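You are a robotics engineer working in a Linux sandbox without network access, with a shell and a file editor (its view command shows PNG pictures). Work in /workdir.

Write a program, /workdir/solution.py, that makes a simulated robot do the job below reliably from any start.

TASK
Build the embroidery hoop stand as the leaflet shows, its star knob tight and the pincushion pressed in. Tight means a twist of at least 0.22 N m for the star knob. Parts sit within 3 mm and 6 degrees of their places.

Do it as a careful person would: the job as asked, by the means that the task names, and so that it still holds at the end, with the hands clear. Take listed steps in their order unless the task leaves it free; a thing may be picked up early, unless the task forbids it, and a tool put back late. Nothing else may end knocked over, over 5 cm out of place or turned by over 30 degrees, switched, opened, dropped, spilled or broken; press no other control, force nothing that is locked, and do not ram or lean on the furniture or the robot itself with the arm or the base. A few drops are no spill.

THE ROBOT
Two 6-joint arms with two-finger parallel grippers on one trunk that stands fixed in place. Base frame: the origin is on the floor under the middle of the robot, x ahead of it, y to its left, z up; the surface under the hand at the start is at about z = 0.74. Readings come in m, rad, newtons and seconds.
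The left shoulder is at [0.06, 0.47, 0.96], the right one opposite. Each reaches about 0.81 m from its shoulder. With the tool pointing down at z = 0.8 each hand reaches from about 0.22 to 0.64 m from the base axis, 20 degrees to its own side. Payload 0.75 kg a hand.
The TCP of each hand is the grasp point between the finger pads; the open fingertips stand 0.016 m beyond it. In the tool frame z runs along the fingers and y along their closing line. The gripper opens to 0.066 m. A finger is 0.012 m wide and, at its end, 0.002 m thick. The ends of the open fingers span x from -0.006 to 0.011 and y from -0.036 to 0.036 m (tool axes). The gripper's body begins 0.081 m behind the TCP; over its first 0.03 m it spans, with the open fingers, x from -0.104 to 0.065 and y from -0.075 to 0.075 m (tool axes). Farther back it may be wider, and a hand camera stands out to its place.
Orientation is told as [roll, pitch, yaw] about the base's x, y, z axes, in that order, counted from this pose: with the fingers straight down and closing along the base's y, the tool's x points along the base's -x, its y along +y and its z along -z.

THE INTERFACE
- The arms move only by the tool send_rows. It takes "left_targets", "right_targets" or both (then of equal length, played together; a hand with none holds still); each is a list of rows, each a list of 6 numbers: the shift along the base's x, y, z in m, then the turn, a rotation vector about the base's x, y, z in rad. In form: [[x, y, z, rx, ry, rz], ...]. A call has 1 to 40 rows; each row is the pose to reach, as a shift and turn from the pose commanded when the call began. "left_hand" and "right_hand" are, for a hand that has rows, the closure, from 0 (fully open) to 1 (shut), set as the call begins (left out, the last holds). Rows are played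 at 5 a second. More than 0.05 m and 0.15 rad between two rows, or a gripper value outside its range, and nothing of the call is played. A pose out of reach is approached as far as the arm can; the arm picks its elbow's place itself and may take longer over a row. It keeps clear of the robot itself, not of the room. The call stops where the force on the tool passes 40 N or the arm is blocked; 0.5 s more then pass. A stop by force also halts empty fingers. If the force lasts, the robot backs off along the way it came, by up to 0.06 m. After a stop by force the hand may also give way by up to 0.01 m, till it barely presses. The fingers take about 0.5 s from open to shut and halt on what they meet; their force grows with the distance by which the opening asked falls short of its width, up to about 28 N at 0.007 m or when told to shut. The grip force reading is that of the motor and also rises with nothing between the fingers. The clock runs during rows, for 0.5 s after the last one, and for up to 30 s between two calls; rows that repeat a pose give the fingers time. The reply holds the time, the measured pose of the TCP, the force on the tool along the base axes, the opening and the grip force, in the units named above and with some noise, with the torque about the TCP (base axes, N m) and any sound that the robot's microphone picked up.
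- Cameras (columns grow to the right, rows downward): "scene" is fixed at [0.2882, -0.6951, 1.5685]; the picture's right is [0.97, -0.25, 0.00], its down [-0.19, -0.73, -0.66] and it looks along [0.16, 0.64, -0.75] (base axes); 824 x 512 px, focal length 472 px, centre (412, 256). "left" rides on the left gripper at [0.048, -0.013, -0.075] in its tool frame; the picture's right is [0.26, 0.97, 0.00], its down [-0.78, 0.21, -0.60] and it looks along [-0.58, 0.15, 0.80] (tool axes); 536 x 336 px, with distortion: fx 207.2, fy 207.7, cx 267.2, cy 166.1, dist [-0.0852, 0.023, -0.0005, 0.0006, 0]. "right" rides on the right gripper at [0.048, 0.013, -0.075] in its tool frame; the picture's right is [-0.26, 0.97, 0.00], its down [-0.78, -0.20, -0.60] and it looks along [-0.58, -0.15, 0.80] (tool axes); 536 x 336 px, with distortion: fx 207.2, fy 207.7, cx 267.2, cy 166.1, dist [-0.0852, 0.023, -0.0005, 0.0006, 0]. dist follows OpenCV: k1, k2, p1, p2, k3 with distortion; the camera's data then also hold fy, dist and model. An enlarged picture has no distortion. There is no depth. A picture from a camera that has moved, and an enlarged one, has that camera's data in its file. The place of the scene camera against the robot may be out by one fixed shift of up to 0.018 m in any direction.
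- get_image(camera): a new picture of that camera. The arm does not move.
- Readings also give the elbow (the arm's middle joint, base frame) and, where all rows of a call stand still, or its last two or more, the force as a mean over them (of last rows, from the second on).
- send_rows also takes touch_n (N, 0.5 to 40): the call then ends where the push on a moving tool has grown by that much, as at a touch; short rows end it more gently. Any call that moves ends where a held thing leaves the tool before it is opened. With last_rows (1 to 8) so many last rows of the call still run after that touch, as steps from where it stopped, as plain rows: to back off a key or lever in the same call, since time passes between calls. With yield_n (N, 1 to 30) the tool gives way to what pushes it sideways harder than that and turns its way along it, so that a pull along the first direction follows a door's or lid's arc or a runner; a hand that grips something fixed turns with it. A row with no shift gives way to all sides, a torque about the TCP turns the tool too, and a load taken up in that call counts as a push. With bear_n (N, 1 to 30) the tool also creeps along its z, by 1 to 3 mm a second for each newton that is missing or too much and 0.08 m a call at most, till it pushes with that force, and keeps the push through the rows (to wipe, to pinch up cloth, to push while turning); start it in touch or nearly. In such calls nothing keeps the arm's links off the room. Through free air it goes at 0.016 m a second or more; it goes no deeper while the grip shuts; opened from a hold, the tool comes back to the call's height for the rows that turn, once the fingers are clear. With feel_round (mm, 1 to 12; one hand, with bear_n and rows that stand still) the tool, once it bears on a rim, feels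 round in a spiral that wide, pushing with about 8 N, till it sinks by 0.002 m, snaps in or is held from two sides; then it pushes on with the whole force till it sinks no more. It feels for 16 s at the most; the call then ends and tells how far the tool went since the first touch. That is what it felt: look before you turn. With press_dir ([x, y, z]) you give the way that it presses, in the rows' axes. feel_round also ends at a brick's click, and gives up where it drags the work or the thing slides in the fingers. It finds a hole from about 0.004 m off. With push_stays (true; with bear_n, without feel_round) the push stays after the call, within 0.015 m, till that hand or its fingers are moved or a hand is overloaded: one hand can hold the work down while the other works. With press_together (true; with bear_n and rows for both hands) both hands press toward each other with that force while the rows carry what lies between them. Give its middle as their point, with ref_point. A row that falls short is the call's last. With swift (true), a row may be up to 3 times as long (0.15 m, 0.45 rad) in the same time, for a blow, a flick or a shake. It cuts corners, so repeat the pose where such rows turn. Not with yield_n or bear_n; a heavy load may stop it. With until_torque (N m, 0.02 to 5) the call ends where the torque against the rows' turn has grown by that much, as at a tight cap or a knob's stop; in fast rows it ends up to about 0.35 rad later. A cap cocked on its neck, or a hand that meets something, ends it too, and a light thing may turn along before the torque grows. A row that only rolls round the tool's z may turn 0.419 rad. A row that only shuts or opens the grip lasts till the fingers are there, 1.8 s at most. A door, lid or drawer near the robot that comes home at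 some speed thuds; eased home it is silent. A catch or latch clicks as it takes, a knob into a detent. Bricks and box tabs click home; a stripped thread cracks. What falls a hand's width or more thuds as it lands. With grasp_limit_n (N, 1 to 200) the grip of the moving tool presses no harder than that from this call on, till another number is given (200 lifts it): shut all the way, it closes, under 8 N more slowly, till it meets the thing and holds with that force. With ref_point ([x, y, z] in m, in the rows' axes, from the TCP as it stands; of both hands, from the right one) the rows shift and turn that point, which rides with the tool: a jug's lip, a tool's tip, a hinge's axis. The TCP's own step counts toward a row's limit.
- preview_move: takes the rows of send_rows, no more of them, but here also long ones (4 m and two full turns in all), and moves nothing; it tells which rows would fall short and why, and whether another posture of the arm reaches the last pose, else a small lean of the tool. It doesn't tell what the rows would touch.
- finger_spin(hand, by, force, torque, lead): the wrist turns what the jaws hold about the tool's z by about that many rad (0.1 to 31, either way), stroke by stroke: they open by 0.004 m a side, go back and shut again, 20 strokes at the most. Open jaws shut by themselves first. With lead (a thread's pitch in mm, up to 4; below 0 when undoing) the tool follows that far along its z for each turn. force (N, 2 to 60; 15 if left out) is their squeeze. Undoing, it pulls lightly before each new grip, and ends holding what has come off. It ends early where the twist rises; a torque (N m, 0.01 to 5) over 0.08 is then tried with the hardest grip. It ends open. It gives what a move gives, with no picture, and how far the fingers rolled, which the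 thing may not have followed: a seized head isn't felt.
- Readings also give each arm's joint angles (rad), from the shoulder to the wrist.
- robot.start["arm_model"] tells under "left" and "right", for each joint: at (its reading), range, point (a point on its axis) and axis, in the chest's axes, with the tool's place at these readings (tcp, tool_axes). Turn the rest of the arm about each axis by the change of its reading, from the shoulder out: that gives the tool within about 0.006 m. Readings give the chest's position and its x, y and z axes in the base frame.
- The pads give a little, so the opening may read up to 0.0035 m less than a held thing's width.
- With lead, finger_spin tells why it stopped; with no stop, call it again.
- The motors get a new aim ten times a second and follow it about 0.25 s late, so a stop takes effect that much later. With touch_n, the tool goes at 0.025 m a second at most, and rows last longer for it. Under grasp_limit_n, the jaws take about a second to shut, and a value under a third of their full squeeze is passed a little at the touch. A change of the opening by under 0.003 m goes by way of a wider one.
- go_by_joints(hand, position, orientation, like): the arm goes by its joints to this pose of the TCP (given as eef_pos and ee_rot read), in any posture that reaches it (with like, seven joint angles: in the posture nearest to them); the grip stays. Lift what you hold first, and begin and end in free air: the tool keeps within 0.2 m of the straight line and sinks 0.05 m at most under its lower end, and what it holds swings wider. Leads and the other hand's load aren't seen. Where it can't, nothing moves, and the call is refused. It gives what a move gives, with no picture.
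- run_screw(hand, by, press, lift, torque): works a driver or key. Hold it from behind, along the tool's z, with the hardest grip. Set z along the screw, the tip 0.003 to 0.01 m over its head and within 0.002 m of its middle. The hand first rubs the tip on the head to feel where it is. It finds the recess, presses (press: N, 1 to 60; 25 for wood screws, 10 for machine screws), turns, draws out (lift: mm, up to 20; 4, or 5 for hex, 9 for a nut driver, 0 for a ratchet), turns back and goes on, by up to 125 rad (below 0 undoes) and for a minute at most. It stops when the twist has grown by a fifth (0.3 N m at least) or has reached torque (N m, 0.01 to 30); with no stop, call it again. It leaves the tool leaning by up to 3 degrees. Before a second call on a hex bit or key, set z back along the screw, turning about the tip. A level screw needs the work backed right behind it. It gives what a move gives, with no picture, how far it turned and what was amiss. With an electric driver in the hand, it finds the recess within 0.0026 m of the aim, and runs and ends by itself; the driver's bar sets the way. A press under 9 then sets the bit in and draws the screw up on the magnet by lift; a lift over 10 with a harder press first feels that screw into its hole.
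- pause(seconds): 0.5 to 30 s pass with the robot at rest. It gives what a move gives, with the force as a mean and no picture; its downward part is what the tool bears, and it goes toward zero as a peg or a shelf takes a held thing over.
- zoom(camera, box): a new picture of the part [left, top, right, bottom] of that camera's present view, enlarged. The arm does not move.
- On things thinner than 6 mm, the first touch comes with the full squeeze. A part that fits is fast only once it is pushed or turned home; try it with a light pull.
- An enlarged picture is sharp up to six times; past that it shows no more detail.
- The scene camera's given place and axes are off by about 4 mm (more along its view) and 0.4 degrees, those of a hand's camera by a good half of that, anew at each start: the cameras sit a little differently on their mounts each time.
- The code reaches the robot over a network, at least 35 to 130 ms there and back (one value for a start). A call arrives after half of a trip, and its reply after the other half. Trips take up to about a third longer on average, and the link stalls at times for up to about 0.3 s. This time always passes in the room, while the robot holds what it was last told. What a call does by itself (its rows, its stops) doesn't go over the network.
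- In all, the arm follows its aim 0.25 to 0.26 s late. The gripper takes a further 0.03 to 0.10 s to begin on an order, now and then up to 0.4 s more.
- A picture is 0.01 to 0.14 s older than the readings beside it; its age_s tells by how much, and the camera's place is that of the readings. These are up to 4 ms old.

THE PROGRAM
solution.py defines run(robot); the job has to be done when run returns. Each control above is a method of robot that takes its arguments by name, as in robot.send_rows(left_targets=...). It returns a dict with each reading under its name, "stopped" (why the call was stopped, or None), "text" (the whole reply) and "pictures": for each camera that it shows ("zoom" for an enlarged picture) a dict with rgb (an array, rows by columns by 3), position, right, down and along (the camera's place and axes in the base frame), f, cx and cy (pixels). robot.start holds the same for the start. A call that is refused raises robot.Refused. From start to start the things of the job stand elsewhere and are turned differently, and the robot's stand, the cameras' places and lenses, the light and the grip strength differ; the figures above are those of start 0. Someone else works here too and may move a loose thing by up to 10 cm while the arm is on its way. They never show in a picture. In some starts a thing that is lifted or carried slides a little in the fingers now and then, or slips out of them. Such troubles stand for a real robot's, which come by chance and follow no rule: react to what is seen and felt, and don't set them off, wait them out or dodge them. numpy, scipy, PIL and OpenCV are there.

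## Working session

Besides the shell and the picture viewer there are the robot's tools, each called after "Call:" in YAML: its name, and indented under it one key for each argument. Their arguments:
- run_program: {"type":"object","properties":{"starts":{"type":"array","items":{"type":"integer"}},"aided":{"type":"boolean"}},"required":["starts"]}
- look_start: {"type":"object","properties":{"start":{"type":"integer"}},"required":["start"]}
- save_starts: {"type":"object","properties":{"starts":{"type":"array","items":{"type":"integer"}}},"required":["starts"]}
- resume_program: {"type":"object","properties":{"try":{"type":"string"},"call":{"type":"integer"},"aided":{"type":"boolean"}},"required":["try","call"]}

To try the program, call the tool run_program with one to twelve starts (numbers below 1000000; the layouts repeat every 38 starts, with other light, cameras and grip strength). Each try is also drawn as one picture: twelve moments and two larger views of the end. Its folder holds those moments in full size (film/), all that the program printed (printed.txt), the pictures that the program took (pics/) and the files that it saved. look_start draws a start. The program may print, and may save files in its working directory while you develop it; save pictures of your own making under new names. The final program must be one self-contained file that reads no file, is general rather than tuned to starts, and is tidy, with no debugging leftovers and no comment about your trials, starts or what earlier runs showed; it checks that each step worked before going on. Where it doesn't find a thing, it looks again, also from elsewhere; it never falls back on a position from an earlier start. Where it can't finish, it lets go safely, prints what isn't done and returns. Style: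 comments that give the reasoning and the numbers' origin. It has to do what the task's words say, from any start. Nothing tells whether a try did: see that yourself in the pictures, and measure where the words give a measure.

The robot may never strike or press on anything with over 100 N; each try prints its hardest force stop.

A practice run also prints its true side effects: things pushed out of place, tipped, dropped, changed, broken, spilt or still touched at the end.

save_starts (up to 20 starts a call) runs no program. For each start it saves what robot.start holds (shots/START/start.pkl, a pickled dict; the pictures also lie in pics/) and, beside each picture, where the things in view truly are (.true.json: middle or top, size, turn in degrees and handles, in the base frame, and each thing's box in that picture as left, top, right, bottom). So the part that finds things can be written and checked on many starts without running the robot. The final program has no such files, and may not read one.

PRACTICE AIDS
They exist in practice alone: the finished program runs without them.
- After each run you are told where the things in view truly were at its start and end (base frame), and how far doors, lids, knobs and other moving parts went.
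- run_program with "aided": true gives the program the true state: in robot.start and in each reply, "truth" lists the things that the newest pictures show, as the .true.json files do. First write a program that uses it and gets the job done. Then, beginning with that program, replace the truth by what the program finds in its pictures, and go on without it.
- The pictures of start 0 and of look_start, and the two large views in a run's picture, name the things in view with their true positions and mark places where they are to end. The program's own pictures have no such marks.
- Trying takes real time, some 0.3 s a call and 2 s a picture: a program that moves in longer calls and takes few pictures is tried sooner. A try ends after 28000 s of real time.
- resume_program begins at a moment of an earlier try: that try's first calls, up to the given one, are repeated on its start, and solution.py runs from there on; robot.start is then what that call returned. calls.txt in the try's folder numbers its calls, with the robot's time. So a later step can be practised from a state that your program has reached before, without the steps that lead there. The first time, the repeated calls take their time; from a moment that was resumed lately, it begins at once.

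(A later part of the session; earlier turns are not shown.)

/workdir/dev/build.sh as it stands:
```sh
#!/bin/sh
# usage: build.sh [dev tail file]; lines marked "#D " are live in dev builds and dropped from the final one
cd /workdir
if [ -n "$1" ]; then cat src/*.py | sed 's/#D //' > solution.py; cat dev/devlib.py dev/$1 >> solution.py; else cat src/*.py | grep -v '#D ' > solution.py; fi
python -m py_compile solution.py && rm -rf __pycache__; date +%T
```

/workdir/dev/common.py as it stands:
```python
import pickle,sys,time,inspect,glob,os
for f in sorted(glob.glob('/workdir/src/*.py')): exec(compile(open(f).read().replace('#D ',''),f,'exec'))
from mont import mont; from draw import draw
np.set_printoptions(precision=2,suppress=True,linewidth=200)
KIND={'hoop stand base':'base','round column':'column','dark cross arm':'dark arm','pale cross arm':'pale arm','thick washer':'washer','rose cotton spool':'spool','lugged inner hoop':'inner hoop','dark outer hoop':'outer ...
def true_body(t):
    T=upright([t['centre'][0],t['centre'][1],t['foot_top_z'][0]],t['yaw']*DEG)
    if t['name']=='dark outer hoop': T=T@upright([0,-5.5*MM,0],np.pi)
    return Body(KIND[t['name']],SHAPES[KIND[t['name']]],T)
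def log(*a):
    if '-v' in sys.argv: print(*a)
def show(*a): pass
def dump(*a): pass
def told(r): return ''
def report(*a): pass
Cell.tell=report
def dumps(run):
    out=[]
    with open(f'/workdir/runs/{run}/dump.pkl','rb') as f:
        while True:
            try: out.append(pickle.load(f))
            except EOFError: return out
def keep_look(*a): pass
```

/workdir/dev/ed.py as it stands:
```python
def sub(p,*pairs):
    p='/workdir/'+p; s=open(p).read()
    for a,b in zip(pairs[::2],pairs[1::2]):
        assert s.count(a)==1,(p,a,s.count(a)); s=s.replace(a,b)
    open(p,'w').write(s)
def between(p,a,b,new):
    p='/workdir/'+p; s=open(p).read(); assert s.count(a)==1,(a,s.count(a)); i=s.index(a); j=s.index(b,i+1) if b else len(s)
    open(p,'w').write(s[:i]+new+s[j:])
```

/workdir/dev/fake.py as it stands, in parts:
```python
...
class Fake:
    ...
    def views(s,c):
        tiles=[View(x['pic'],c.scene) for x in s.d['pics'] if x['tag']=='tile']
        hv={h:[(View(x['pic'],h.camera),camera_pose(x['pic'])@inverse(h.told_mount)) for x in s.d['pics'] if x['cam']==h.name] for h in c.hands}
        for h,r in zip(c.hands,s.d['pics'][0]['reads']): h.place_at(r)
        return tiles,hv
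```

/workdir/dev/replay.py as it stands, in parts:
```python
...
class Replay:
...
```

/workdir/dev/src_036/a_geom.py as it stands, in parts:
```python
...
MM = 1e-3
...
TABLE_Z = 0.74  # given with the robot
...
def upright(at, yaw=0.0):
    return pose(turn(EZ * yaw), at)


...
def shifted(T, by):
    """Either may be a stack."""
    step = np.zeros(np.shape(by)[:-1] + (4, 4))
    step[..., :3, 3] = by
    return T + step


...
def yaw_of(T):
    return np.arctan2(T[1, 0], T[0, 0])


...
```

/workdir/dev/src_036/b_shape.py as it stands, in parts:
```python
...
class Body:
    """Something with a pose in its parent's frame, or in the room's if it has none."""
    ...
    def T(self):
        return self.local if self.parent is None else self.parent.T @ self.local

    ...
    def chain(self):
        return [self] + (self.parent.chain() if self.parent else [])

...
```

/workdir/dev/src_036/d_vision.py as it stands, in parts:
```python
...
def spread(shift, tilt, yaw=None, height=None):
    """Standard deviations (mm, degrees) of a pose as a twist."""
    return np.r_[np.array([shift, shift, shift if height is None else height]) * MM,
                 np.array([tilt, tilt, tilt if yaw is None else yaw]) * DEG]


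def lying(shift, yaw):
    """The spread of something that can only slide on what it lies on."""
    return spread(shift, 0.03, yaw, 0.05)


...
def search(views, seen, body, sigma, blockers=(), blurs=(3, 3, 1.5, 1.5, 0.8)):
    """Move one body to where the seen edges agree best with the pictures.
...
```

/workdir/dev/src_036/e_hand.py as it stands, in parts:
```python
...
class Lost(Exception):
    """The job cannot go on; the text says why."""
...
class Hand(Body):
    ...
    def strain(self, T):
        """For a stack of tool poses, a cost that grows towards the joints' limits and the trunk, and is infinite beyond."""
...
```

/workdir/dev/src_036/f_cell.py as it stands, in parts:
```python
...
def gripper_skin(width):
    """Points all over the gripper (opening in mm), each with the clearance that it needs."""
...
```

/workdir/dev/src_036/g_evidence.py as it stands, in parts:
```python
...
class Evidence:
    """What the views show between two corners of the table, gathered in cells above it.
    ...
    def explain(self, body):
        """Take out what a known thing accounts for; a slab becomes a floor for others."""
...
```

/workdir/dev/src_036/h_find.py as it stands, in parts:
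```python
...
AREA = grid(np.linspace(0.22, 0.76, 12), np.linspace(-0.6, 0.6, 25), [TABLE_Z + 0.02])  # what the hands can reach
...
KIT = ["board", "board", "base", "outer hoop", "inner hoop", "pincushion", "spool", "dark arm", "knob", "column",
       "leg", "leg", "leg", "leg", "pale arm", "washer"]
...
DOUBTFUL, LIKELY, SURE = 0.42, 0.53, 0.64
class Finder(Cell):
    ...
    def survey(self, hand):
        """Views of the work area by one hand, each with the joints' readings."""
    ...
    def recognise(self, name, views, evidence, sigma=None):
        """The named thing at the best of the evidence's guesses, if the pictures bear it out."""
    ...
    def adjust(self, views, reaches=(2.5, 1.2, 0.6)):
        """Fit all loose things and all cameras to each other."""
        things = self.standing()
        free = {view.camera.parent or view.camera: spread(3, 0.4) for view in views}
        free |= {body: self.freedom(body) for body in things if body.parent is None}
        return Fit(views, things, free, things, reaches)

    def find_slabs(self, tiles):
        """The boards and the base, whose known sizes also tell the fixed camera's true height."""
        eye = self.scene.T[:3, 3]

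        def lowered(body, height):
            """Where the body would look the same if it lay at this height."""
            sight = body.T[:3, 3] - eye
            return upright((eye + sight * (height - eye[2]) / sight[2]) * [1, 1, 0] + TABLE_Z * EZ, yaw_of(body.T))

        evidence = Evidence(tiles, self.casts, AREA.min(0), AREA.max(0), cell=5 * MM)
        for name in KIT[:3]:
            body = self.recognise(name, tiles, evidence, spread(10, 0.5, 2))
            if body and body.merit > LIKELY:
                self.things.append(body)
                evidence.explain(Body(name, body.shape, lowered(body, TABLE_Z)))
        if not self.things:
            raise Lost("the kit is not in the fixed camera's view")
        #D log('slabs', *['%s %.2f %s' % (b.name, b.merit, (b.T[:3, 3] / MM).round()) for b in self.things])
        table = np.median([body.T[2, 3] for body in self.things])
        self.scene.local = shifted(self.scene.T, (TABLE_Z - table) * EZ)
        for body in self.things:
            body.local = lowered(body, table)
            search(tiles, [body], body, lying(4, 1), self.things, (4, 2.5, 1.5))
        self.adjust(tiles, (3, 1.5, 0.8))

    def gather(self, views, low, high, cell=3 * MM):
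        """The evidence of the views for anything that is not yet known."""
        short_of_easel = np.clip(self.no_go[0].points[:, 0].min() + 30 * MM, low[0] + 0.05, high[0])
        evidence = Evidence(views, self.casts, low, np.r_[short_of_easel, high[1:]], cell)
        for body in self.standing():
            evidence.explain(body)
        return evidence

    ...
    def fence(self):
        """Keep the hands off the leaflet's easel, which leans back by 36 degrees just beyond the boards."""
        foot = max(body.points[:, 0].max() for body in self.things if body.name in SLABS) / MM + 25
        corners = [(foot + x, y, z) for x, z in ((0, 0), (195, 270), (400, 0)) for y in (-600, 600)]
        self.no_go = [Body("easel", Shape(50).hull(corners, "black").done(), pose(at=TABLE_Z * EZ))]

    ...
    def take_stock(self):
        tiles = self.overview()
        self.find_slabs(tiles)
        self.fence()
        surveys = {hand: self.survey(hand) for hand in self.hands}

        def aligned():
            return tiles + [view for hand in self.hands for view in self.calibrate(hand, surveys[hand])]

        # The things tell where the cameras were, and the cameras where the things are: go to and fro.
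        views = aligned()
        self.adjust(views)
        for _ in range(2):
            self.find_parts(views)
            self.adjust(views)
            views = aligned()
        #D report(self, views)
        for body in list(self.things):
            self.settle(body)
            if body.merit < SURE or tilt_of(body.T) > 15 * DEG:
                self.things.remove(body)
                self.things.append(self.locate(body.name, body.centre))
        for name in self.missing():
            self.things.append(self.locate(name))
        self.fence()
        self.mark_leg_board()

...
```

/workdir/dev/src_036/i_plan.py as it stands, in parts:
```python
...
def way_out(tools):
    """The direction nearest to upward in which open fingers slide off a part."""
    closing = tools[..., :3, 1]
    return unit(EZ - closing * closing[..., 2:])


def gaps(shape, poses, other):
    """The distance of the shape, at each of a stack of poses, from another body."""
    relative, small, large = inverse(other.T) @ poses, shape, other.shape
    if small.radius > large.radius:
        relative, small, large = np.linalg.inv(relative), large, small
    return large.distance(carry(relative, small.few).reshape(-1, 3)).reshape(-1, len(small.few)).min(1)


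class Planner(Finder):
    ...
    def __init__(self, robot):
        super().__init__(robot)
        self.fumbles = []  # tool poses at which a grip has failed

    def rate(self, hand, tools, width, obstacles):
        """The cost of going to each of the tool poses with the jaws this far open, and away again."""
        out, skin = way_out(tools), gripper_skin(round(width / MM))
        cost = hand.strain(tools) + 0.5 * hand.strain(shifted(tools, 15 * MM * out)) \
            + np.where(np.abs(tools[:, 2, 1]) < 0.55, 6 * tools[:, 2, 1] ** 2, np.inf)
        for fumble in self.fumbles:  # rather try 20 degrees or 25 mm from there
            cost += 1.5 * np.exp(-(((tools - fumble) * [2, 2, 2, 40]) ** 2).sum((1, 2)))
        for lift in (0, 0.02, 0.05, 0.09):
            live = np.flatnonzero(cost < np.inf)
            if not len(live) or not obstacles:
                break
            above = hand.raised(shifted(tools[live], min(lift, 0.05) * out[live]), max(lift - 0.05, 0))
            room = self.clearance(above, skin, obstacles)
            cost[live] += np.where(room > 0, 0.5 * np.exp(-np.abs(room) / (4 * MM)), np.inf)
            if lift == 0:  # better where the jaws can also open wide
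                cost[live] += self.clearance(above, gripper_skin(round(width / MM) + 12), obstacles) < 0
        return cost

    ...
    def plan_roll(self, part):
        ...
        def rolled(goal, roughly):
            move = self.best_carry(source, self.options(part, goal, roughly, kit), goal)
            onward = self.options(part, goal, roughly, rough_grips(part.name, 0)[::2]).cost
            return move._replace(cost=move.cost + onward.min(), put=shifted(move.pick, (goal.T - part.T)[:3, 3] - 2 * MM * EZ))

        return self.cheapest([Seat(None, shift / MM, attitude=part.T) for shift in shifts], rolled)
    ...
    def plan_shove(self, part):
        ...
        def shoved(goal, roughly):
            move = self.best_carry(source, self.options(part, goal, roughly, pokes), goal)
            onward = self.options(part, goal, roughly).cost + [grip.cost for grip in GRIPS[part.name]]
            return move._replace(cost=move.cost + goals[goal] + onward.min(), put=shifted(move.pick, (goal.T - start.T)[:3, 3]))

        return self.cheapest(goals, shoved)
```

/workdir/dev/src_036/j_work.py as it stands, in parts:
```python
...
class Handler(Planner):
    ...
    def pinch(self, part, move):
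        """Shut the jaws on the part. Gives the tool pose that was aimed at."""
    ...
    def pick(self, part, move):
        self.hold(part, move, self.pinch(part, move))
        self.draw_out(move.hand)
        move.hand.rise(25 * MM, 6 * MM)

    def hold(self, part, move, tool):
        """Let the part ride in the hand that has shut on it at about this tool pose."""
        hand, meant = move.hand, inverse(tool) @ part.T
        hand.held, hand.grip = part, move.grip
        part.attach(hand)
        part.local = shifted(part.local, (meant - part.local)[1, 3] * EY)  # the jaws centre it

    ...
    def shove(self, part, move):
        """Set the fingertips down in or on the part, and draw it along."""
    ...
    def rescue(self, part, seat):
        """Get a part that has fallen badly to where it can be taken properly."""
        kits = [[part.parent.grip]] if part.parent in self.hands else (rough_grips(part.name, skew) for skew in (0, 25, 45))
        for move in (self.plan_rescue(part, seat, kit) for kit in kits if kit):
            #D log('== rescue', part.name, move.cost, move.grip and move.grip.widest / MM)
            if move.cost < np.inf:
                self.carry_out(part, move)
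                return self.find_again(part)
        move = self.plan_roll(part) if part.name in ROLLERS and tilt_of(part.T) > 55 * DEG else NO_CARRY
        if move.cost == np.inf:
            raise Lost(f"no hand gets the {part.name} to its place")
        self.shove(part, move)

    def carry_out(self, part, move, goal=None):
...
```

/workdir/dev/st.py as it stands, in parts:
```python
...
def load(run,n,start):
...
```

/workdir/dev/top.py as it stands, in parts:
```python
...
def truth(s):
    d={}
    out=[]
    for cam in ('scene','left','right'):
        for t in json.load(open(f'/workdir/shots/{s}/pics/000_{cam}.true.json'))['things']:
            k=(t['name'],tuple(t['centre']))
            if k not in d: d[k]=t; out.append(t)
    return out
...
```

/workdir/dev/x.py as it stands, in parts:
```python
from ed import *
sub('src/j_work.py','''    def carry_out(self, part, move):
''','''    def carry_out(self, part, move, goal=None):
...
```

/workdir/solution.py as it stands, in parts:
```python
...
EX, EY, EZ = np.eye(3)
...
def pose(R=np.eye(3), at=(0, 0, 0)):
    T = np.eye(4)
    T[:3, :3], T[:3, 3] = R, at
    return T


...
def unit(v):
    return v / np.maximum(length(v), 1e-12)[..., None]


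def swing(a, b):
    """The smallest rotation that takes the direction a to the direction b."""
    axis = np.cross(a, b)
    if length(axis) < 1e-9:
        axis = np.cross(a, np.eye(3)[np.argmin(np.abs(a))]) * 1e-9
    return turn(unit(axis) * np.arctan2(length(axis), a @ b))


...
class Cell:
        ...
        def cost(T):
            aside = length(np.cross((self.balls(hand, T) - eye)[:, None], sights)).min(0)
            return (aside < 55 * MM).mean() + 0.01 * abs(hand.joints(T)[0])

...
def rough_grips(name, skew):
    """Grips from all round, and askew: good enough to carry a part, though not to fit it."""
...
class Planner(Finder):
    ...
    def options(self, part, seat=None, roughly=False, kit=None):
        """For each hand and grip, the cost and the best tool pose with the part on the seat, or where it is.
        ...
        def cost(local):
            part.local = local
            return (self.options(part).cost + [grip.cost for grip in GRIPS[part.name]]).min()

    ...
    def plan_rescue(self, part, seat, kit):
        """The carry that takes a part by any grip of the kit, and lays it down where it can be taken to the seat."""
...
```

```bash
cd /workdir/dev && cat > t2.py <<'EOF'
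from st import *
def lay(p,centre,foot):
    ax=unit((np.array(centre)-foot)*[1,1,0]); R=swing(EZ,ax); p.parent=None; p.local=pose(R,np.array(centre)-R@p.shape.centre)
for ft in ((.612,-.16,.747),(.612,-.164,.747),(.612,-.156,.747)):
  for z in (.747,.7462):
    c,p=load('035_start43',7,43); lay(p,(.6566,-.1492,z),ft)
    for k in (0,25,45):
        kit=rough_grips('leg',k); m=c.plan_rescue(p,None,kit); print(k,c.options(p,kit=kit).cost.min(1),m.cost,end=' | ')
    print()
EOF
python t2.py; tail -12 ../runs/035_start43/log.txt | cut -c1-200; grep -n "def plan_rescue" -A16 ../runs/035_start43/solution.py | head -30
```

```text
0 [ inf 1.41] 3.565801306990503 | 25 [ inf 0.53] 2.7613423770004264 | 45 [ inf 4.69] 7.721312221860017 | 
0 [ inf 1.52] 3.674038753800016 | 25 [inf inf] inf | 45 [ inf 4.83] 7.865817717966752 | 
0 [ inf 1.88] 4.035928372973274 | 25 [ inf 0.53] 2.773481726738952 | 45 [inf 1.4] 5.475339584701516 | 
0 [inf inf] inf | 25 [ inf 0.56] 2.8595030013002543 | 45 [ inf 1.49] 5.5600360423388295 | 
0 [ inf 2.25] 4.40237980114658 | 25 [inf inf] inf | 45 [inf inf] inf | 
0 [inf inf] inf | 25 [inf inf] inf | 45 [inf inf] inf | 
v74   watch  off [-2.26 -1.6  15.13 -0.84  0.25 -0.  ] sup [0.75 0.6  0.71 0.7 ] slid 0.4 drift [ 0.3  -0.21  0.55] [-0.78  0.23  0.27]
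       approach lean 0.71 after 0
     peck 11.0 [-0.92 -0.93  6.56] F [-1.3, -4.7, -1.4] w 12.6 t 1337.4
v75   watch  off [-0.61 -0.44  6.55 -1.4  -0.15 -0.  ] sup [0.74 0.53 0.72 0.69] slid 0.6 drift [ 0.52 -0.41  1.1 ] [-0.93  0.61  0.25]
     sink 0.0 [-0.38  0.13  0.52] F [4.0, 4.8, -0.1] w 12.6 t 1340.1
v76   watch WIDE off [-0.36  0.32  0.24  0.01 -0.04  0.  ] sup [0.75 0.62 0.71 0.71] slid 0.5 drift [ 0.49 -0.25  0.87] [-1.09  0.19 -0.6 ]
== carry leg cost inf left tilt 80 from [ 0.61 -0.16  0.75] to [ 0.39 -0.02  0.8 ] gates call 659 t 1344.0
== rescue leg inf None
== rescue leg inf None
== rescue leg inf None
GAVE UP Lost('no hand gets the leg to its place') ['fourth leg']
END 1356.8 calls 663 pics 200 cpu 149 07:10:06 mem 536
1998:    def plan_rescue(self, part, seat, kit):
1999-        """The carry that takes a part by any grip of the kit, and lays it down where it can be taken to the seat."""
2000-        few = (self.options(part, kit=kit).cost + [grip.cost for grip in kit]).min(0).argsort()[:6]
2001-        source = self.options(part, kit=[kit[g] for g in few])
2002-        if source.cost.min() == np.inf:
2003-            return NO_CARRY
2004-        onward = [grip.cost for grip in GRIPS[part.name]] + (self.options(part, seat).cost.clip(0, 20) if seat else np.zeros(1))
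2005-
2006-        def laid(rest, roughly):
2007-            move = self.best_carry(source, self.options(part, rest, roughly, source.kit), rest)
2008-            return move._replace(cost=move.cost + (self.options(part, rest, roughly).cost + onward).min())
2009-
2010-        tilts = [90] if part.name == "leg" else [0, 90] if part.name in ROLLERS else [0] if "hoop" in part.name else [0, 180]
2011-        return self.cheapest([rest for tilt in tilts for rest in self.rests(part, self.all("base"), tilt * DEG)], laid)
2012-
2013-    def plan_roll(self, part):
2014-        """The carry that draws a lying part off what it has rolled against, with the fingertips astride it."""
```

```bash
cd /workdir && cat src/a_geom.py; grep -n '#\|"""' src/b_shape.py src/d_vision.py src/g_evidence.py | grep -v '#D ' | cut -d: -f3- | cut -c1-170
```

```text
import collections
import contextlib
import functools
import itertools

import cv2
import numpy as np
from scipy.spatial import ConvexHull
from scipy.spatial.distance import cdist
from scipy.spatial.transform import Rotation

MM = 1e-3
DEG = np.pi / 180
TABLE_Z = 0.74  # given with the robot
EX, EY, EZ = np.eye(3)


# ---------------------------------------------------------------- poses

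def turn(vector):
    return cv2.Rodrigues(np.asarray(vector, float))[0]


def turn_of(R):
    return Rotation.from_matrix(R).as_rotvec()


def pose(R=np.eye(3), at=(0, 0, 0)):
    T = np.eye(4)
    T[:3, :3], T[:3, 3] = R, at
    return T


def upright(at, yaw=0.0):
    return pose(turn(EZ * yaw), at)


def inverse(T):
    return pose(T[:3, :3].T, -T[:3, :3].T @ T[:3, 3])


def carry(T, points):
    """The points as placed by a pose, or by each of a stack of poses."""
    return np.asarray(points) @ T[..., :3, :3].swapaxes(-1, -2) + (T[:, None, :3, 3] if T.ndim > 2 else T[:3, 3])


def shifted(T, by):
    """Either may be a stack."""
    step = np.zeros(np.shape(by)[:-1] + (4, 4))
    step[..., :3, 3] = by
    return T + step


def nudged(T, twist):
    """T shifted by twist[:3] and turned about its own origin by twist[3:]."""
    return pose(turn(twist[3:]) @ T[:3, :3], T[:3, 3] + twist[:3])


def twist_between(A, B):
    """The twist with nudged(A, twist) == B."""
    return np.r_[B[:3, 3] - A[:3, 3], turn_of(B[:3, :3] @ A[:3, :3].T)]


def length(v):
    return np.linalg.norm(v, axis=-1)


def unit(v):
    return v / np.maximum(length(v), 1e-12)[..., None]


def swing(a, b):
    """The smallest rotation that takes the direction a to the direction b."""
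    axis = np.cross(a, b)
    if length(axis) < 1e-9:
        axis = np.cross(a, np.eye(3)[np.argmin(np.abs(a))]) * 1e-9
    return turn(unit(axis) * np.arctan2(length(axis), a @ b))


def tilt_of(T):
    return np.arccos(np.clip(T[2, 2], -1, 1))


def yaw_of(T):
    return np.arctan2(T[1, 0], T[0, 0])


def heading(angle):
    return np.stack([np.cos(angle), np.sin(angle), 0 * angle], -1)


def grid(*axes):
    return np.stack(np.meshgrid(*axes, indexing="ij"), -1).reshape(-1, len(axes))


# ---------------------------------------------------------------- shapes
SIDES = unit(np.random.default_rng(0).normal(size=(400, 3)))  # to look from, about 10 degrees apart
    """A solid made of convex pieces (given in mm), with points along its edges.
    """
        self.rough = rough * MM  # how far its real outline strays
        """The convex hull of the corners; without a paint it is cut away."""
        """A convex, anticlockwise (radius, height) profile turned about a vertical axis.
        """
        # A curved face shows an edge only where it turns away from the eye. Keep
        # the seams between its facets, with the normals to either side.
        """A cylinder or tube, with bevels at its lower and upper outer edge."""
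        """Signed distance of points from the surface (a lower bound near corners)."""
        """Drop the edges that are buried or cut away, by probing all round each."""
        points = points[np.argsort(-length(points - self.centre))]  # so that thinning keeps the corners
        """A few edge points with their tangents; and, for upright and overturned, the paint
        that shows most, with 32 points within that and 32 just round the shape."""
        """For each of the SIDES, 40 points of the outline with their tangents."""
        """Rows of (point, tangent, outward, is outline) for the edges that face the eye."""
        """Which of the points are hidden from the eye by this shape grown by margin."""
    """Something with a pose in its parent's frame, or in the room's if it has none."""
        self.home = local  # where on its parent it was put
        self.margin = margin  # how much larger than its shape it may look
        self.plain = 0.56  # true matches bear out 0.6 to 0.8 of the edges, false ones up to 0.5
        """Let it ride on another body, or on none, from where it is or from the pose T."""
# ---------------------------------------------------------------- fitting shapes to pictures
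FAINT = 0.02  # grain and noise have slopes of about 0.01 a pixel, real edges of 0.03 and more
    """Bilinear values at (rows, columns, 2) places; pixel centres lie at half numbers."""
    """An enlarged (so undistorted) picture and the camera body that took it."""
    # Log brightness and two log colour ratios. The ratios count more, as shadows
    # and wood grain hardly change them.
        self.covered = np.zeros(self.rgb.shape[:2], np.uint8)  # where the robot is in the way
        """The picture's gradient across and down, at 1 / 2**level of its size."""
        """Edge directions (as doubled angles), smeared over about 2**level pixels."""
        """How well edges with these normals agree with the picture within blur pixels of uv."""
        """Disregard the part of the picture that the points span."""
    """The visible edge points of one body in one view, and the edges found near them."""
        # Points closer together than 6 px tell nothing new, and inner creases
        # are fainter and less sharply placed than outlines.
        """Find the edges in the picture within reach (m) across each point."""
        # Sharpening leaves faint echoes beside a strong edge.
        """Points in the room, their distance (px) from the likeliest edge, and its credit."""
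        """How a shift of each point in the room moves it across its edge (px per m)."""
    """Standard deviations (mm, degrees) of a pose as a twist."""
    """The spread of something that can only slide on what it lies on."""
    """Moves the free bodies until the seen bodies' edges lie on those in the pictures.
    """
            # An edge is good to 0.4 px and a model to 0.1 mm, and neighbours err alike,
            # so about six points count as one measurement.
        """(share of the bodies' visible edges that was found, how many points are visible)."""
    """Move one body to where the seen edges agree best with the pictures.
    """
# ---------------------------------------------------------------- searching the table
# Mean and spread of each paint in View's channels, with a green board as white and the
# brighter parts of the picture as brightness 0.
# How far from upright a thing can come to rest (degrees); the others look alike upside down.
    """For each view, how like each paint its pixels are, at half size.
    """
    """What the views show between two corners of the table, gathered in cells above it.
    """
        sums += np.r_[0.1 * (i == j), [0.05] * len(PAINTS), 0.5].astype(np.float32)  # an unseen cell may hold anything
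        """Take out what a known thing accounts for; a slab becomes a floor for others."""
        """How much of the shape's paint there is within it, and how much round it, at each pose."""
        """How well the shape's outline shows at each pose; slower than the cells, but true to curved faces."""
        """The table's front edge, where the wood begins, as (x at y = 0, slope)."""
        """Turn a nearly round thing about its axis until its lugs, lobes or clamp are where they are seen."""
        """The merits and places of the shape, turned by each R and put at each place, or on the floor above that.
        """
        """The likeliest poses of the named thing, on the floor or perched on others; best first and unlike each other."""
        turns = turns[(np.ptp(turns[:, 2] @ lines[:, :3].T, axis=1) < 0.055) | (tilts == 0) | perched]  # else it would fall
        # Each try puts some edge point of the shape at a cell that holds an edge and some of its paint.
        # The best then climb by random steps, in the end rated by all their edges.
        """Marks down tries that have many better ones at the same place, so that other places stay in the race."""
```

```bash
cd /workdir/dev && cat > /tmp/e.py <<'EOF'
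from ed import *
sub('src/i_plan.py',
'''        self.fumbles = []  # tool poses at which a grip has failed
''','''        self.fumbles = []  # tool poses at which a grip has failed
        self.brushing = False  # whether the gripper may graze things, as a last resort
''',
'''        out, skin = way_out(tools), gripper_skin(round(width / MM))
''','''        out, skin = way_out(tools), gripper_skin(round(width / MM))
        if self.brushing:  # by no more than the pictures may be wrong
            skin = skin * [1, 1, 1, 0] - [0, 0, 0, 1.5 * MM]
''',
'''            return move._replace(cost=move.cost + onward.min(), put=shifted(move.pick, (goal.T - part.T)[:3, 3] - 2 * MM * EZ))
''','''            return sliding(move, (goal.T - part.T)[:3, 3] - 2 * MM * EZ, onward.min())
''',
'''            return move._replace(cost=move.cost + goals[goal] + onward.min(), put=shifted(move.pick, (goal.T - start.T)[:3, 3]))
''','''            return sliding(move, (goal.T - start.T)[:3, 3], goals[goal] + onward.min())
''',
'''def gaps(shape, poses, other):
''','''def sliding(move, shift, extra_cost):
    """The carry in which the tool only shifts from where it picks."""
    put = shifted(move.pick, shift)
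    return move._replace(cost=move.cost + extra_cost + move.hand.strain(put[None])[0], put=put)


def gaps(shape, poses, other):
''')
sub('src/j_work.py',
'''        if move.cost == np.inf:
            raise Lost(f"no hand gets the {part.name} to its place")
        self.shove(part, move)
''','''        if move.cost < np.inf:
            return self.shove(part, move)
        if self.brushing:
            raise Lost(f"no hand gets the {part.name} to its place")
        self.brushing = True
''',
'''        self.hold(part, move, self.pinch(part, move))
        self.draw_out''','''        self.hold(part, move, self.pinch(part, move))
        self.brushing = False
        self.draw_out''')
between('src/h_find.py','    def find_slabs(self, tiles):','    def gather(',
'''    def find_slabs(self, views):
        """Look for the boards and the base in views from one place. Their known sizes also tell its true height."""
        eye, stance = views[0].eye, views[0].camera.chain()[-1]

        def lowered(body, height):
            """Where the body would look the same if it lay at this height."""
            sight = body.T[:3, 3] - eye
            return upright((eye + sight * (height - eye[2]) / sight[2]) * [1, 1, 0] + TABLE_Z * EZ, yaw_of(body.T))

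        evidence = Evidence(views, self.casts, AREA.min(0), AREA.max(0), cell=5 * MM)
        for name in KIT[:3]:
            body = self.recognise(name, views, evidence, spread(10, 0.5, 2))
            if body and body.merit > LIKELY:
                self.things.append(body)
                evidence.explain(Body(name, body.shape, lowered(body, TABLE_Z)))
        #D log('slabs', *['%s %.2f %s' % (b.name, b.merit, (b.T[:3, 3] / MM).round()) for b in self.things])
        if self.things:
            table = np.median([body.T[2, 3] for body in self.things])
            stance.local = shifted(stance.T, (TABLE_Z - table) * EZ)
            for body in self.things:
                body.local = lowered(body, table)
                search(views, [body], body, lying(4, 1), self.things, (4, 2.5, 1.5))
            self.adjust(views, (3, 1.5, 0.8))
        return bool(self.things)

''')
sub('src/h_find.py',
'''        self.find_slabs(tiles)
        self.fence()
        surveys = {hand: self.survey(hand) for hand in self.hands}
''','''        surveys = {hand: self.survey(hand) for hand in self.hands}
        if not any(map(self.find_slabs, [tiles] + [[view] for hand in self.hands for view, _ in surveys[hand]])):
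            raise Lost("the kit is nowhere to be seen")
        self.fence()
''')
EOF
PYTHONPATH=. python /tmp/e.py; cd ..; sed -n 1,75p src/g_evidence.py; grep -n "def eye" -B1 -A3 src/d_vision.py; cat dev/rp.sh dev/replay.py dev/dry.sh
```

```text
# ---------------------------------------------------------------- searching the table

# Mean and spread of each paint in View's channels, with a green board as white and the
# brighter parts of the picture as brightness 0.
PAINTS = {
    "wood": ((-0.1, 0.25, 0.20), (0.35, 0.04, 0.05)), "green": ((0.05, 0, 0), (0.3, 0.04, 0.04)),
    "dark": ((-0.7, 0.26, 0.05), (0.35, 0.09, 0.07)), "black": ((-0.7, 0.03, -0.07), (0.35, 0.06, 0.05)),
    "red": ((-0.45, 1.1, -0.09), (0.5, 0.2, 0.07)), "rose": ((-0.4, 0.85, -0.23), (0.5, 0.2, 0.08)),
    "brass": ((-0.1, 0.28, 0.5), (0.6, 0.09, 0.12)),
}
TABLE_HUE = np.array([0.3, 0.21])
# How far from upright a thing can come to rest (degrees); the others look alike upside down.
STEEPEST = {"board": 0, "base": 0, "inner hoop": 25, "outer hoop": 25,
            "knob": 180, "pincushion": 180, "dark arm": 180, "pale arm": 180}


def paint_maps(views, casts):
    """For each view, how like each paint its pixels are, at half size.

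    Exposure differs from picture to picture and the colour cast from camera to
    camera; both are read off the work area, which is mostly table and boards.
    casts keeps each camera's first one, as closer views may show neither.
    """
    colours = []
    for view in views:
        uv = view.project(AREA)[0]
        uv = uv[view.holds(uv)].astype(int)
        colours.append(np.vstack([view.image[uv[:, 1], uv[:, 0]], view.image[50::100, 50::200].reshape(-1, 3)]))
    for name in {view.camera.name for view in views} - set(casts):
        hues = np.vstack([own for view, own in zip(views, colours) if view.camera.name == name])[:, 1:]
        tries = grid(*[np.arange(-0.3, 0.35, 0.01)] * 2)
        boards, table = (np.exp(-(cdist(tries + hue, hues) / 0.04) ** 2).sum(1) for hue in (0, TABLE_HUE))
        casts[name] = tries[np.argmax(boards * table)]
    for view, own in zip(views, colours):
        image = cv2.pyrDown(view.image) - np.r_[np.percentile(own[:, 0], 70), casts[view.camera.name]].astype(np.float32)
        yield [np.exp(-0.5 * (((image - mean) / width) ** 2).sum(2)) for mean, width in np.float32(list(PAINTS.values()))]


class Evidence:
    """What the views show between two corners of the table, gathered in cells above it.

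    A cell holds the edge that the views see through it, as a quadratic form of
    its direction, and the paints. Only where a thing really is do the views
    agree, and any pose of a shape can be rated by looking up a few cells.
    """

    def __init__(self, views, casts, low, high, cell=3 * MM):
        self.views, self.low, self.cell = views, np.r_[low[:2], TABLE_Z], cell
        axes = [np.arange(a, b, cell) for a, b in zip(self.low, np.maximum(high, [-1, -1, TABLE_Z + 0.062]))]
        self.size = np.array([len(axis) for axis in axes])
        self.columns = grid(axes[0], axes[1], [TABLE_Z])
        self.floor = np.full(len(self.columns), TABLE_Z)
        sums = np.zeros((len(self.columns), self.size[2], 7 + len(PAINTS)), np.float32)
        i, j = np.triu_indices(3)
        for view, paints in zip(views, paint_maps(views, casts)):
            uv, depth = view.project(self.columns + 20 * MM * EZ)
            seen = np.flatnonzero((np.abs(uv / view.size - 0.5) < 0.55).all(1) & (view.f / depth > 330))
            for live in np.array_split(seen, len(seen) // 5000 + 1) if len(seen) else ():
                level = int(np.clip(np.log2(0.6 * cell * view.f / np.median(depth[live])) + 0.5, 0, 5))
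                at = view.project(self.columns[live, None] + (axes[2] - TABLE_Z)[:, None] * EZ)[0]
                R, slant = view.camera.T[:3, :3], (uv[live] - view.c) / view.f
                a, b = ((R[:, k] - slant[:, k:k + 1] * R[:, 2]).astype(np.float32) for k in (0, 1))
                norm = np.where(i == j, -2, -4).astype(np.float32) / (a * a + b * b).sum(1, keepdims=True)
                forms = np.stack([a[:, i] * a[:, j] - b[:, i] * b[:, j], a[:, i] * b[:, j] + b[:, i] * a[:, j]], 1)
                layers = [sample(view.field(level), at / 2 ** level) @ (forms * norm[:, None])]
                layers += [sample(paint, at / 2) for paint in paints] + [np.ones(at.shape[:2], np.float32)]
                sums[live] += np.dstack(layers) * view.holds(at)[..., None]
        sums += np.r_[0.1 * (i == j), [0.05] * len(PAINTS), 0.5].astype(np.float32)  # an unseen cell may hold anything
        sums /= sums[..., -1:].copy()
        self.edges, self.paints = np.split(sums.reshape(-1, sums.shape[2]), [6], 1)

    def index(self, P):
        cells = np.clip((P - self.low) / self.cell + 0.5, 0, self.size - 1).astype(np.int32)
        return (cells[..., 0] * self.size[1] + cells[..., 1]) * self.size[2] + cells[..., 2]

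62-    @property
63:    def eye(self):
64-        return self.camera.T[:3, 3]
65-
66-    def project(self, P):
cd /workdir/runs; L=${@:-$(ls -d 030_start* 026_start* 025_start* | grep -v 026_start47)}; cd ../dev
echo $L | OMP_NUM_THREADS=1 xargs -n 2 -P 2 python rp2.py
"""Offline replay of a run's recorded readings and pictures (commands are ignored)."""
from common import *
import json,resource
from PIL import Image
class End(Exception): pass
class Replay:
    class Refused(Exception): pass
    def __init__(s,run):
        s.dir=f'/workdir/runs/{run}'; s.start=pickle.load(open(f'/workdir/shots/{int(run.split("start")[1])}/start.pkl','rb'))
        s.r=dict(s.start,stopped=None,text=''); s.calls=s.t=0
        sent=iter([d for d in dumps(run) if d[0]=='sent']); s.state={}; s.shots=[]; s.files=sorted(int(os.path.basename(f).split('_')[0]) for f in glob.glob(s.dir+'/pics/*zoom.png'))
        for l in open(s.dir+'/calls.txt'):
            n,t,_,what=l.split()[:4]
            if what=='send_rows':
                d=next(sent,None)
                if d: s.state[d[1]]=d
            if what=='zoom': s.shots.append((int(n),dict(s.state)))
    def sync(s):
        s.r=dict(s.r)
        for h in s.hands:
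            d=s.shots[0][1].get(h.name) if s.shots else None
            if d is None: continue
            T=h.tool(d[3]); q=d[3]; g=1 if h.name=='right' else -1
            s.r[h.name+'_eef_pos']=T[:3,3]; s.r[h.name+'_ee_rot']=Rotation.from_matrix(T[:3,:3]@DOWN).as_euler('xyz')
            s.r[h.name+'_joint angles']=[g*q[0],q[1]-.1955,0,q[2]+.1955,g*q[3],q[4],g*q[5]]
        return s.r
    def send_rows(s,**k): return s.sync()
    go_by_joints=send_rows
    def zoom(s,**k):
        s.shots.pop(0); n=s.files.pop(0); p=json.load(open(f'{s.dir}/pics/{n:03d}_zoom.json')); p['rgb']=np.array(Image.open(f'{s.dir}/pics/{n:03d}_zoom.png').convert('RGB'))
        return dict(pictures=dict(zoom=p))
Hand.drive=lambda s,path,**o: s.send([s.aim(q) for q in path],**o)
class C(Builder):
    def overview(s):
        views=[]; r=s.robot; at=r.start['pictures']['scene']['position']
        while length(np.subtract(json.load(open(f'{r.dir}/pics/{r.files[0]:03d}_zoom.json'))['position'],at))<.01:
            for h in s.hands: h.note(r.sync())
            views.append(s.keep(View(r.zoom()['pictures']['zoom'],s.scene)))
        return views
    def find_again(s,b): print('  again',b.name,'%.2f tilt %.0f'%(b.merit,tilt_of(b.T)/DEG))
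    def locate(s,n,*a): print('  MISSING',n); raise End
def mem(): return resource.getrusage(resource.RUSAGE_SELF).ru_maxrss//1024
def stock(run):
    r=Replay(run); c=C(r); r.hands=c.hands
    try: c.take_stock()
    except End: pass
    return c
if __name__=='__main__':
    for run in sys.argv[1:]:
        if run=='-v': continue
        t=time.time(); c=stock(run); print(run,'cpu %.0f mem'%(time.time()-t),mem())
        for h in c.hands: print(h.name,h.errors.round(1))
cd /workdir/dev; export OMP_NUM_THREADS=1; (python dry.py 0 1 2 3 4 5 6 7 8 9 > /tmp/a 2>&1 &  python dry.py 10 11 12 13 14 15 16 17 18 19 > /tmp/b 2>&1; wait); cat /tmp/a /tmp/b | sed -E 's/, [a-z ]+ [LR][0-9]+\/[012]\b//g; s/calls [0-9]+ pics [0-9]+//'
```

```bash
cd /workdir/dev && cat rp2.py; cat > t3.py <<'EOF'
from replay import *
from top import truth
class D(C):
    def overview(s):
        v=super().overview()
        for x in v: x.covered[:]=1
        return v
for run in sys.argv[1:]:
  for K in (D,C):
    r=Replay(run); c=K(r); r.hands=c.hands; t=time.time()
    try: c.take_stock()
    except End: pass
    tr=[x for x in truth(int(run.split('start')[1])) if x['name'] in KIND]
    d=np.array([min((b.centre-x['centre'] for x in tr if KIND[x['name']]==b.name),key=length) for b in c.things if b.name!='peg' and any(KIND[x['name']]==b.name for x in tr)])
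    print(run,K.__name__,len(c.things),'mean',(d.mean(0)/MM).round(),'worst',(np.abs(d-d.mean(0)).max(0)/MM).round(),'%.0fs'%(time.time()-t),flush=True)
EOF
export OMP_NUM_THREADS=1; (python t3.py 033_start20 2>&1 | tail -8 & python t3.py 033_start23 2>&1 | tail -8; wait)
```

```text
from replay import *
import top,common,__main__
CAL=[]
def lg(*a):
    if a[0]=='calibrated': CAL.append('%s %d %.1f/%.2f'%(a[1][0],max(a[2].values()),length(a[4][:3]),length(a[4][3:])))
    if '-v' in sys.argv: print(*a)
common.log=lg
def report(c,views):
    tr=[t for t in top.truth(ST) if t['name'] in KIND]
    for d in dumps(RUN):
        if d[0]=='truth' and d[2]<60: tr+=[dict(name=n,centre=p,tilt=k) for n,p,y,k in d[3]]
    c.things.sort(key=lambda b:KIT.index(b.name)); m=(c.things[2].centre-[t for t in tr if KIND[t['name']]==c.things[2].name][0]['centre'])*[1,1,0]; out=[]
    near=[min([t for t in tr if KIND[t['name']]==b.name],key=lambda t:length(b.centre-m-t['centre'])) for b in c.things]
    A=np.array([b.centre for b in c.things]); B=np.array([t['centre'] for t in near]); a,b=A@[1,1j,0],B@[1,1j,0]
    rot=(b[0]-b[1])/(a[0]-a[1]); e=(a-a[:2].mean())*rot/abs(rot)-(b-b[:2].mean()); E=length(np.c_[e.real,e.imag,(A-B)[:,2]*[x.name!='board' for x in c.things]])/MM
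    for b,t,e in zip(c.things,near,E):
        if b.merit<SURE or e>2.5+4*(t['tilt']>3) or abs(tilt_of(b.T)/DEG-t['tilt'])>4: out.append('%s %.2f e%.0f tilt %.0f/%d'%(b.name,b.merit,e,tilt_of(b.T)/DEG,t['tilt']))
    print(ST,*CAL[-2:],'brink',(c.brink*1000).round(),'MISSING %s'%c.missing() if c.missing() else '','; '.join(out),flush=True); raise End
common.report=report
for RUN in sys.argv[1:]:
    if RUN!='-v':
        ST=int(RUN.split('start')[1])
        try: stock(RUN)
        except Exception as e: print(ST,'EXC',repr(e))
numpy/_core/fromnumeric.py:3860: RuntimeWarning: Mean of empty slice.
  return _methods._mean(a, axis=axis, dtype=dtype,
numpy/_core/_methods.py:144: RuntimeWarning: invalid value encountered in scalar divide
  ret = ret.dtype.type(ret / rcount)
  MISSING dark arm
033_start23 D 15 mean [ 2. -3. -0.] worst [19.  8.  7.] 105s
  MISSING knob
033_start23 C 15 mean [-12.   3.  -0.] worst [1. 1. 7.] 43s
  MISSING spool
033_start20 D 15 mean [-8. -2. -0.] worst [13.  4.  7.] 126s
  MISSING spool
033_start20 C 15 mean [-20.  -8.  -0.] worst [4. 2. 7.] 55s
```

```bash
cd /workdir/dev && export OMP_NUM_THREADS=1; (python dry.py 25 5 14 2 2>&1 | grep -o "^[0-9]* t=[0-9]*\|SHOVE[^,]*\|LOST.*\|TROUBLE[^,]*\|Error.*" | tr '\n' ' ' & python t2.py; wait); cd ..; sh dev/build.sh
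```

```text
0 [ inf 1.41] 3.565801306990503 | 25 [ inf 0.53] 2.7613423770004264 | 45 [ inf 4.69] 7.721312221860017 | 
0 [ inf 1.52] 3.674038753800016 | 25 [inf inf] inf | 45 [ inf 4.83] 7.865817717966752 | 
0 [ inf 1.88] 4.035928372973274 | 25 [ inf 0.53] 2.773481726738952 | 45 [inf 1.4] 5.475339584701516 | 
0 [inf inf] inf | 25 [ inf 0.56] 2.8595030013002543 | 45 [ inf 1.49] 5.5600360423388295 | 
0 [ inf 2.25] 4.40237980114658 | 25 [inf inf] inf | 45 [inf inf] inf | 
0 [inf inf] inf | 25 [inf inf] inf | 45 [inf inf] inf | 
25 t=703 SHOVE l40 [-100.   20.    0.] 5 t=709 14 t=812 2 t=737 08:09:16
```

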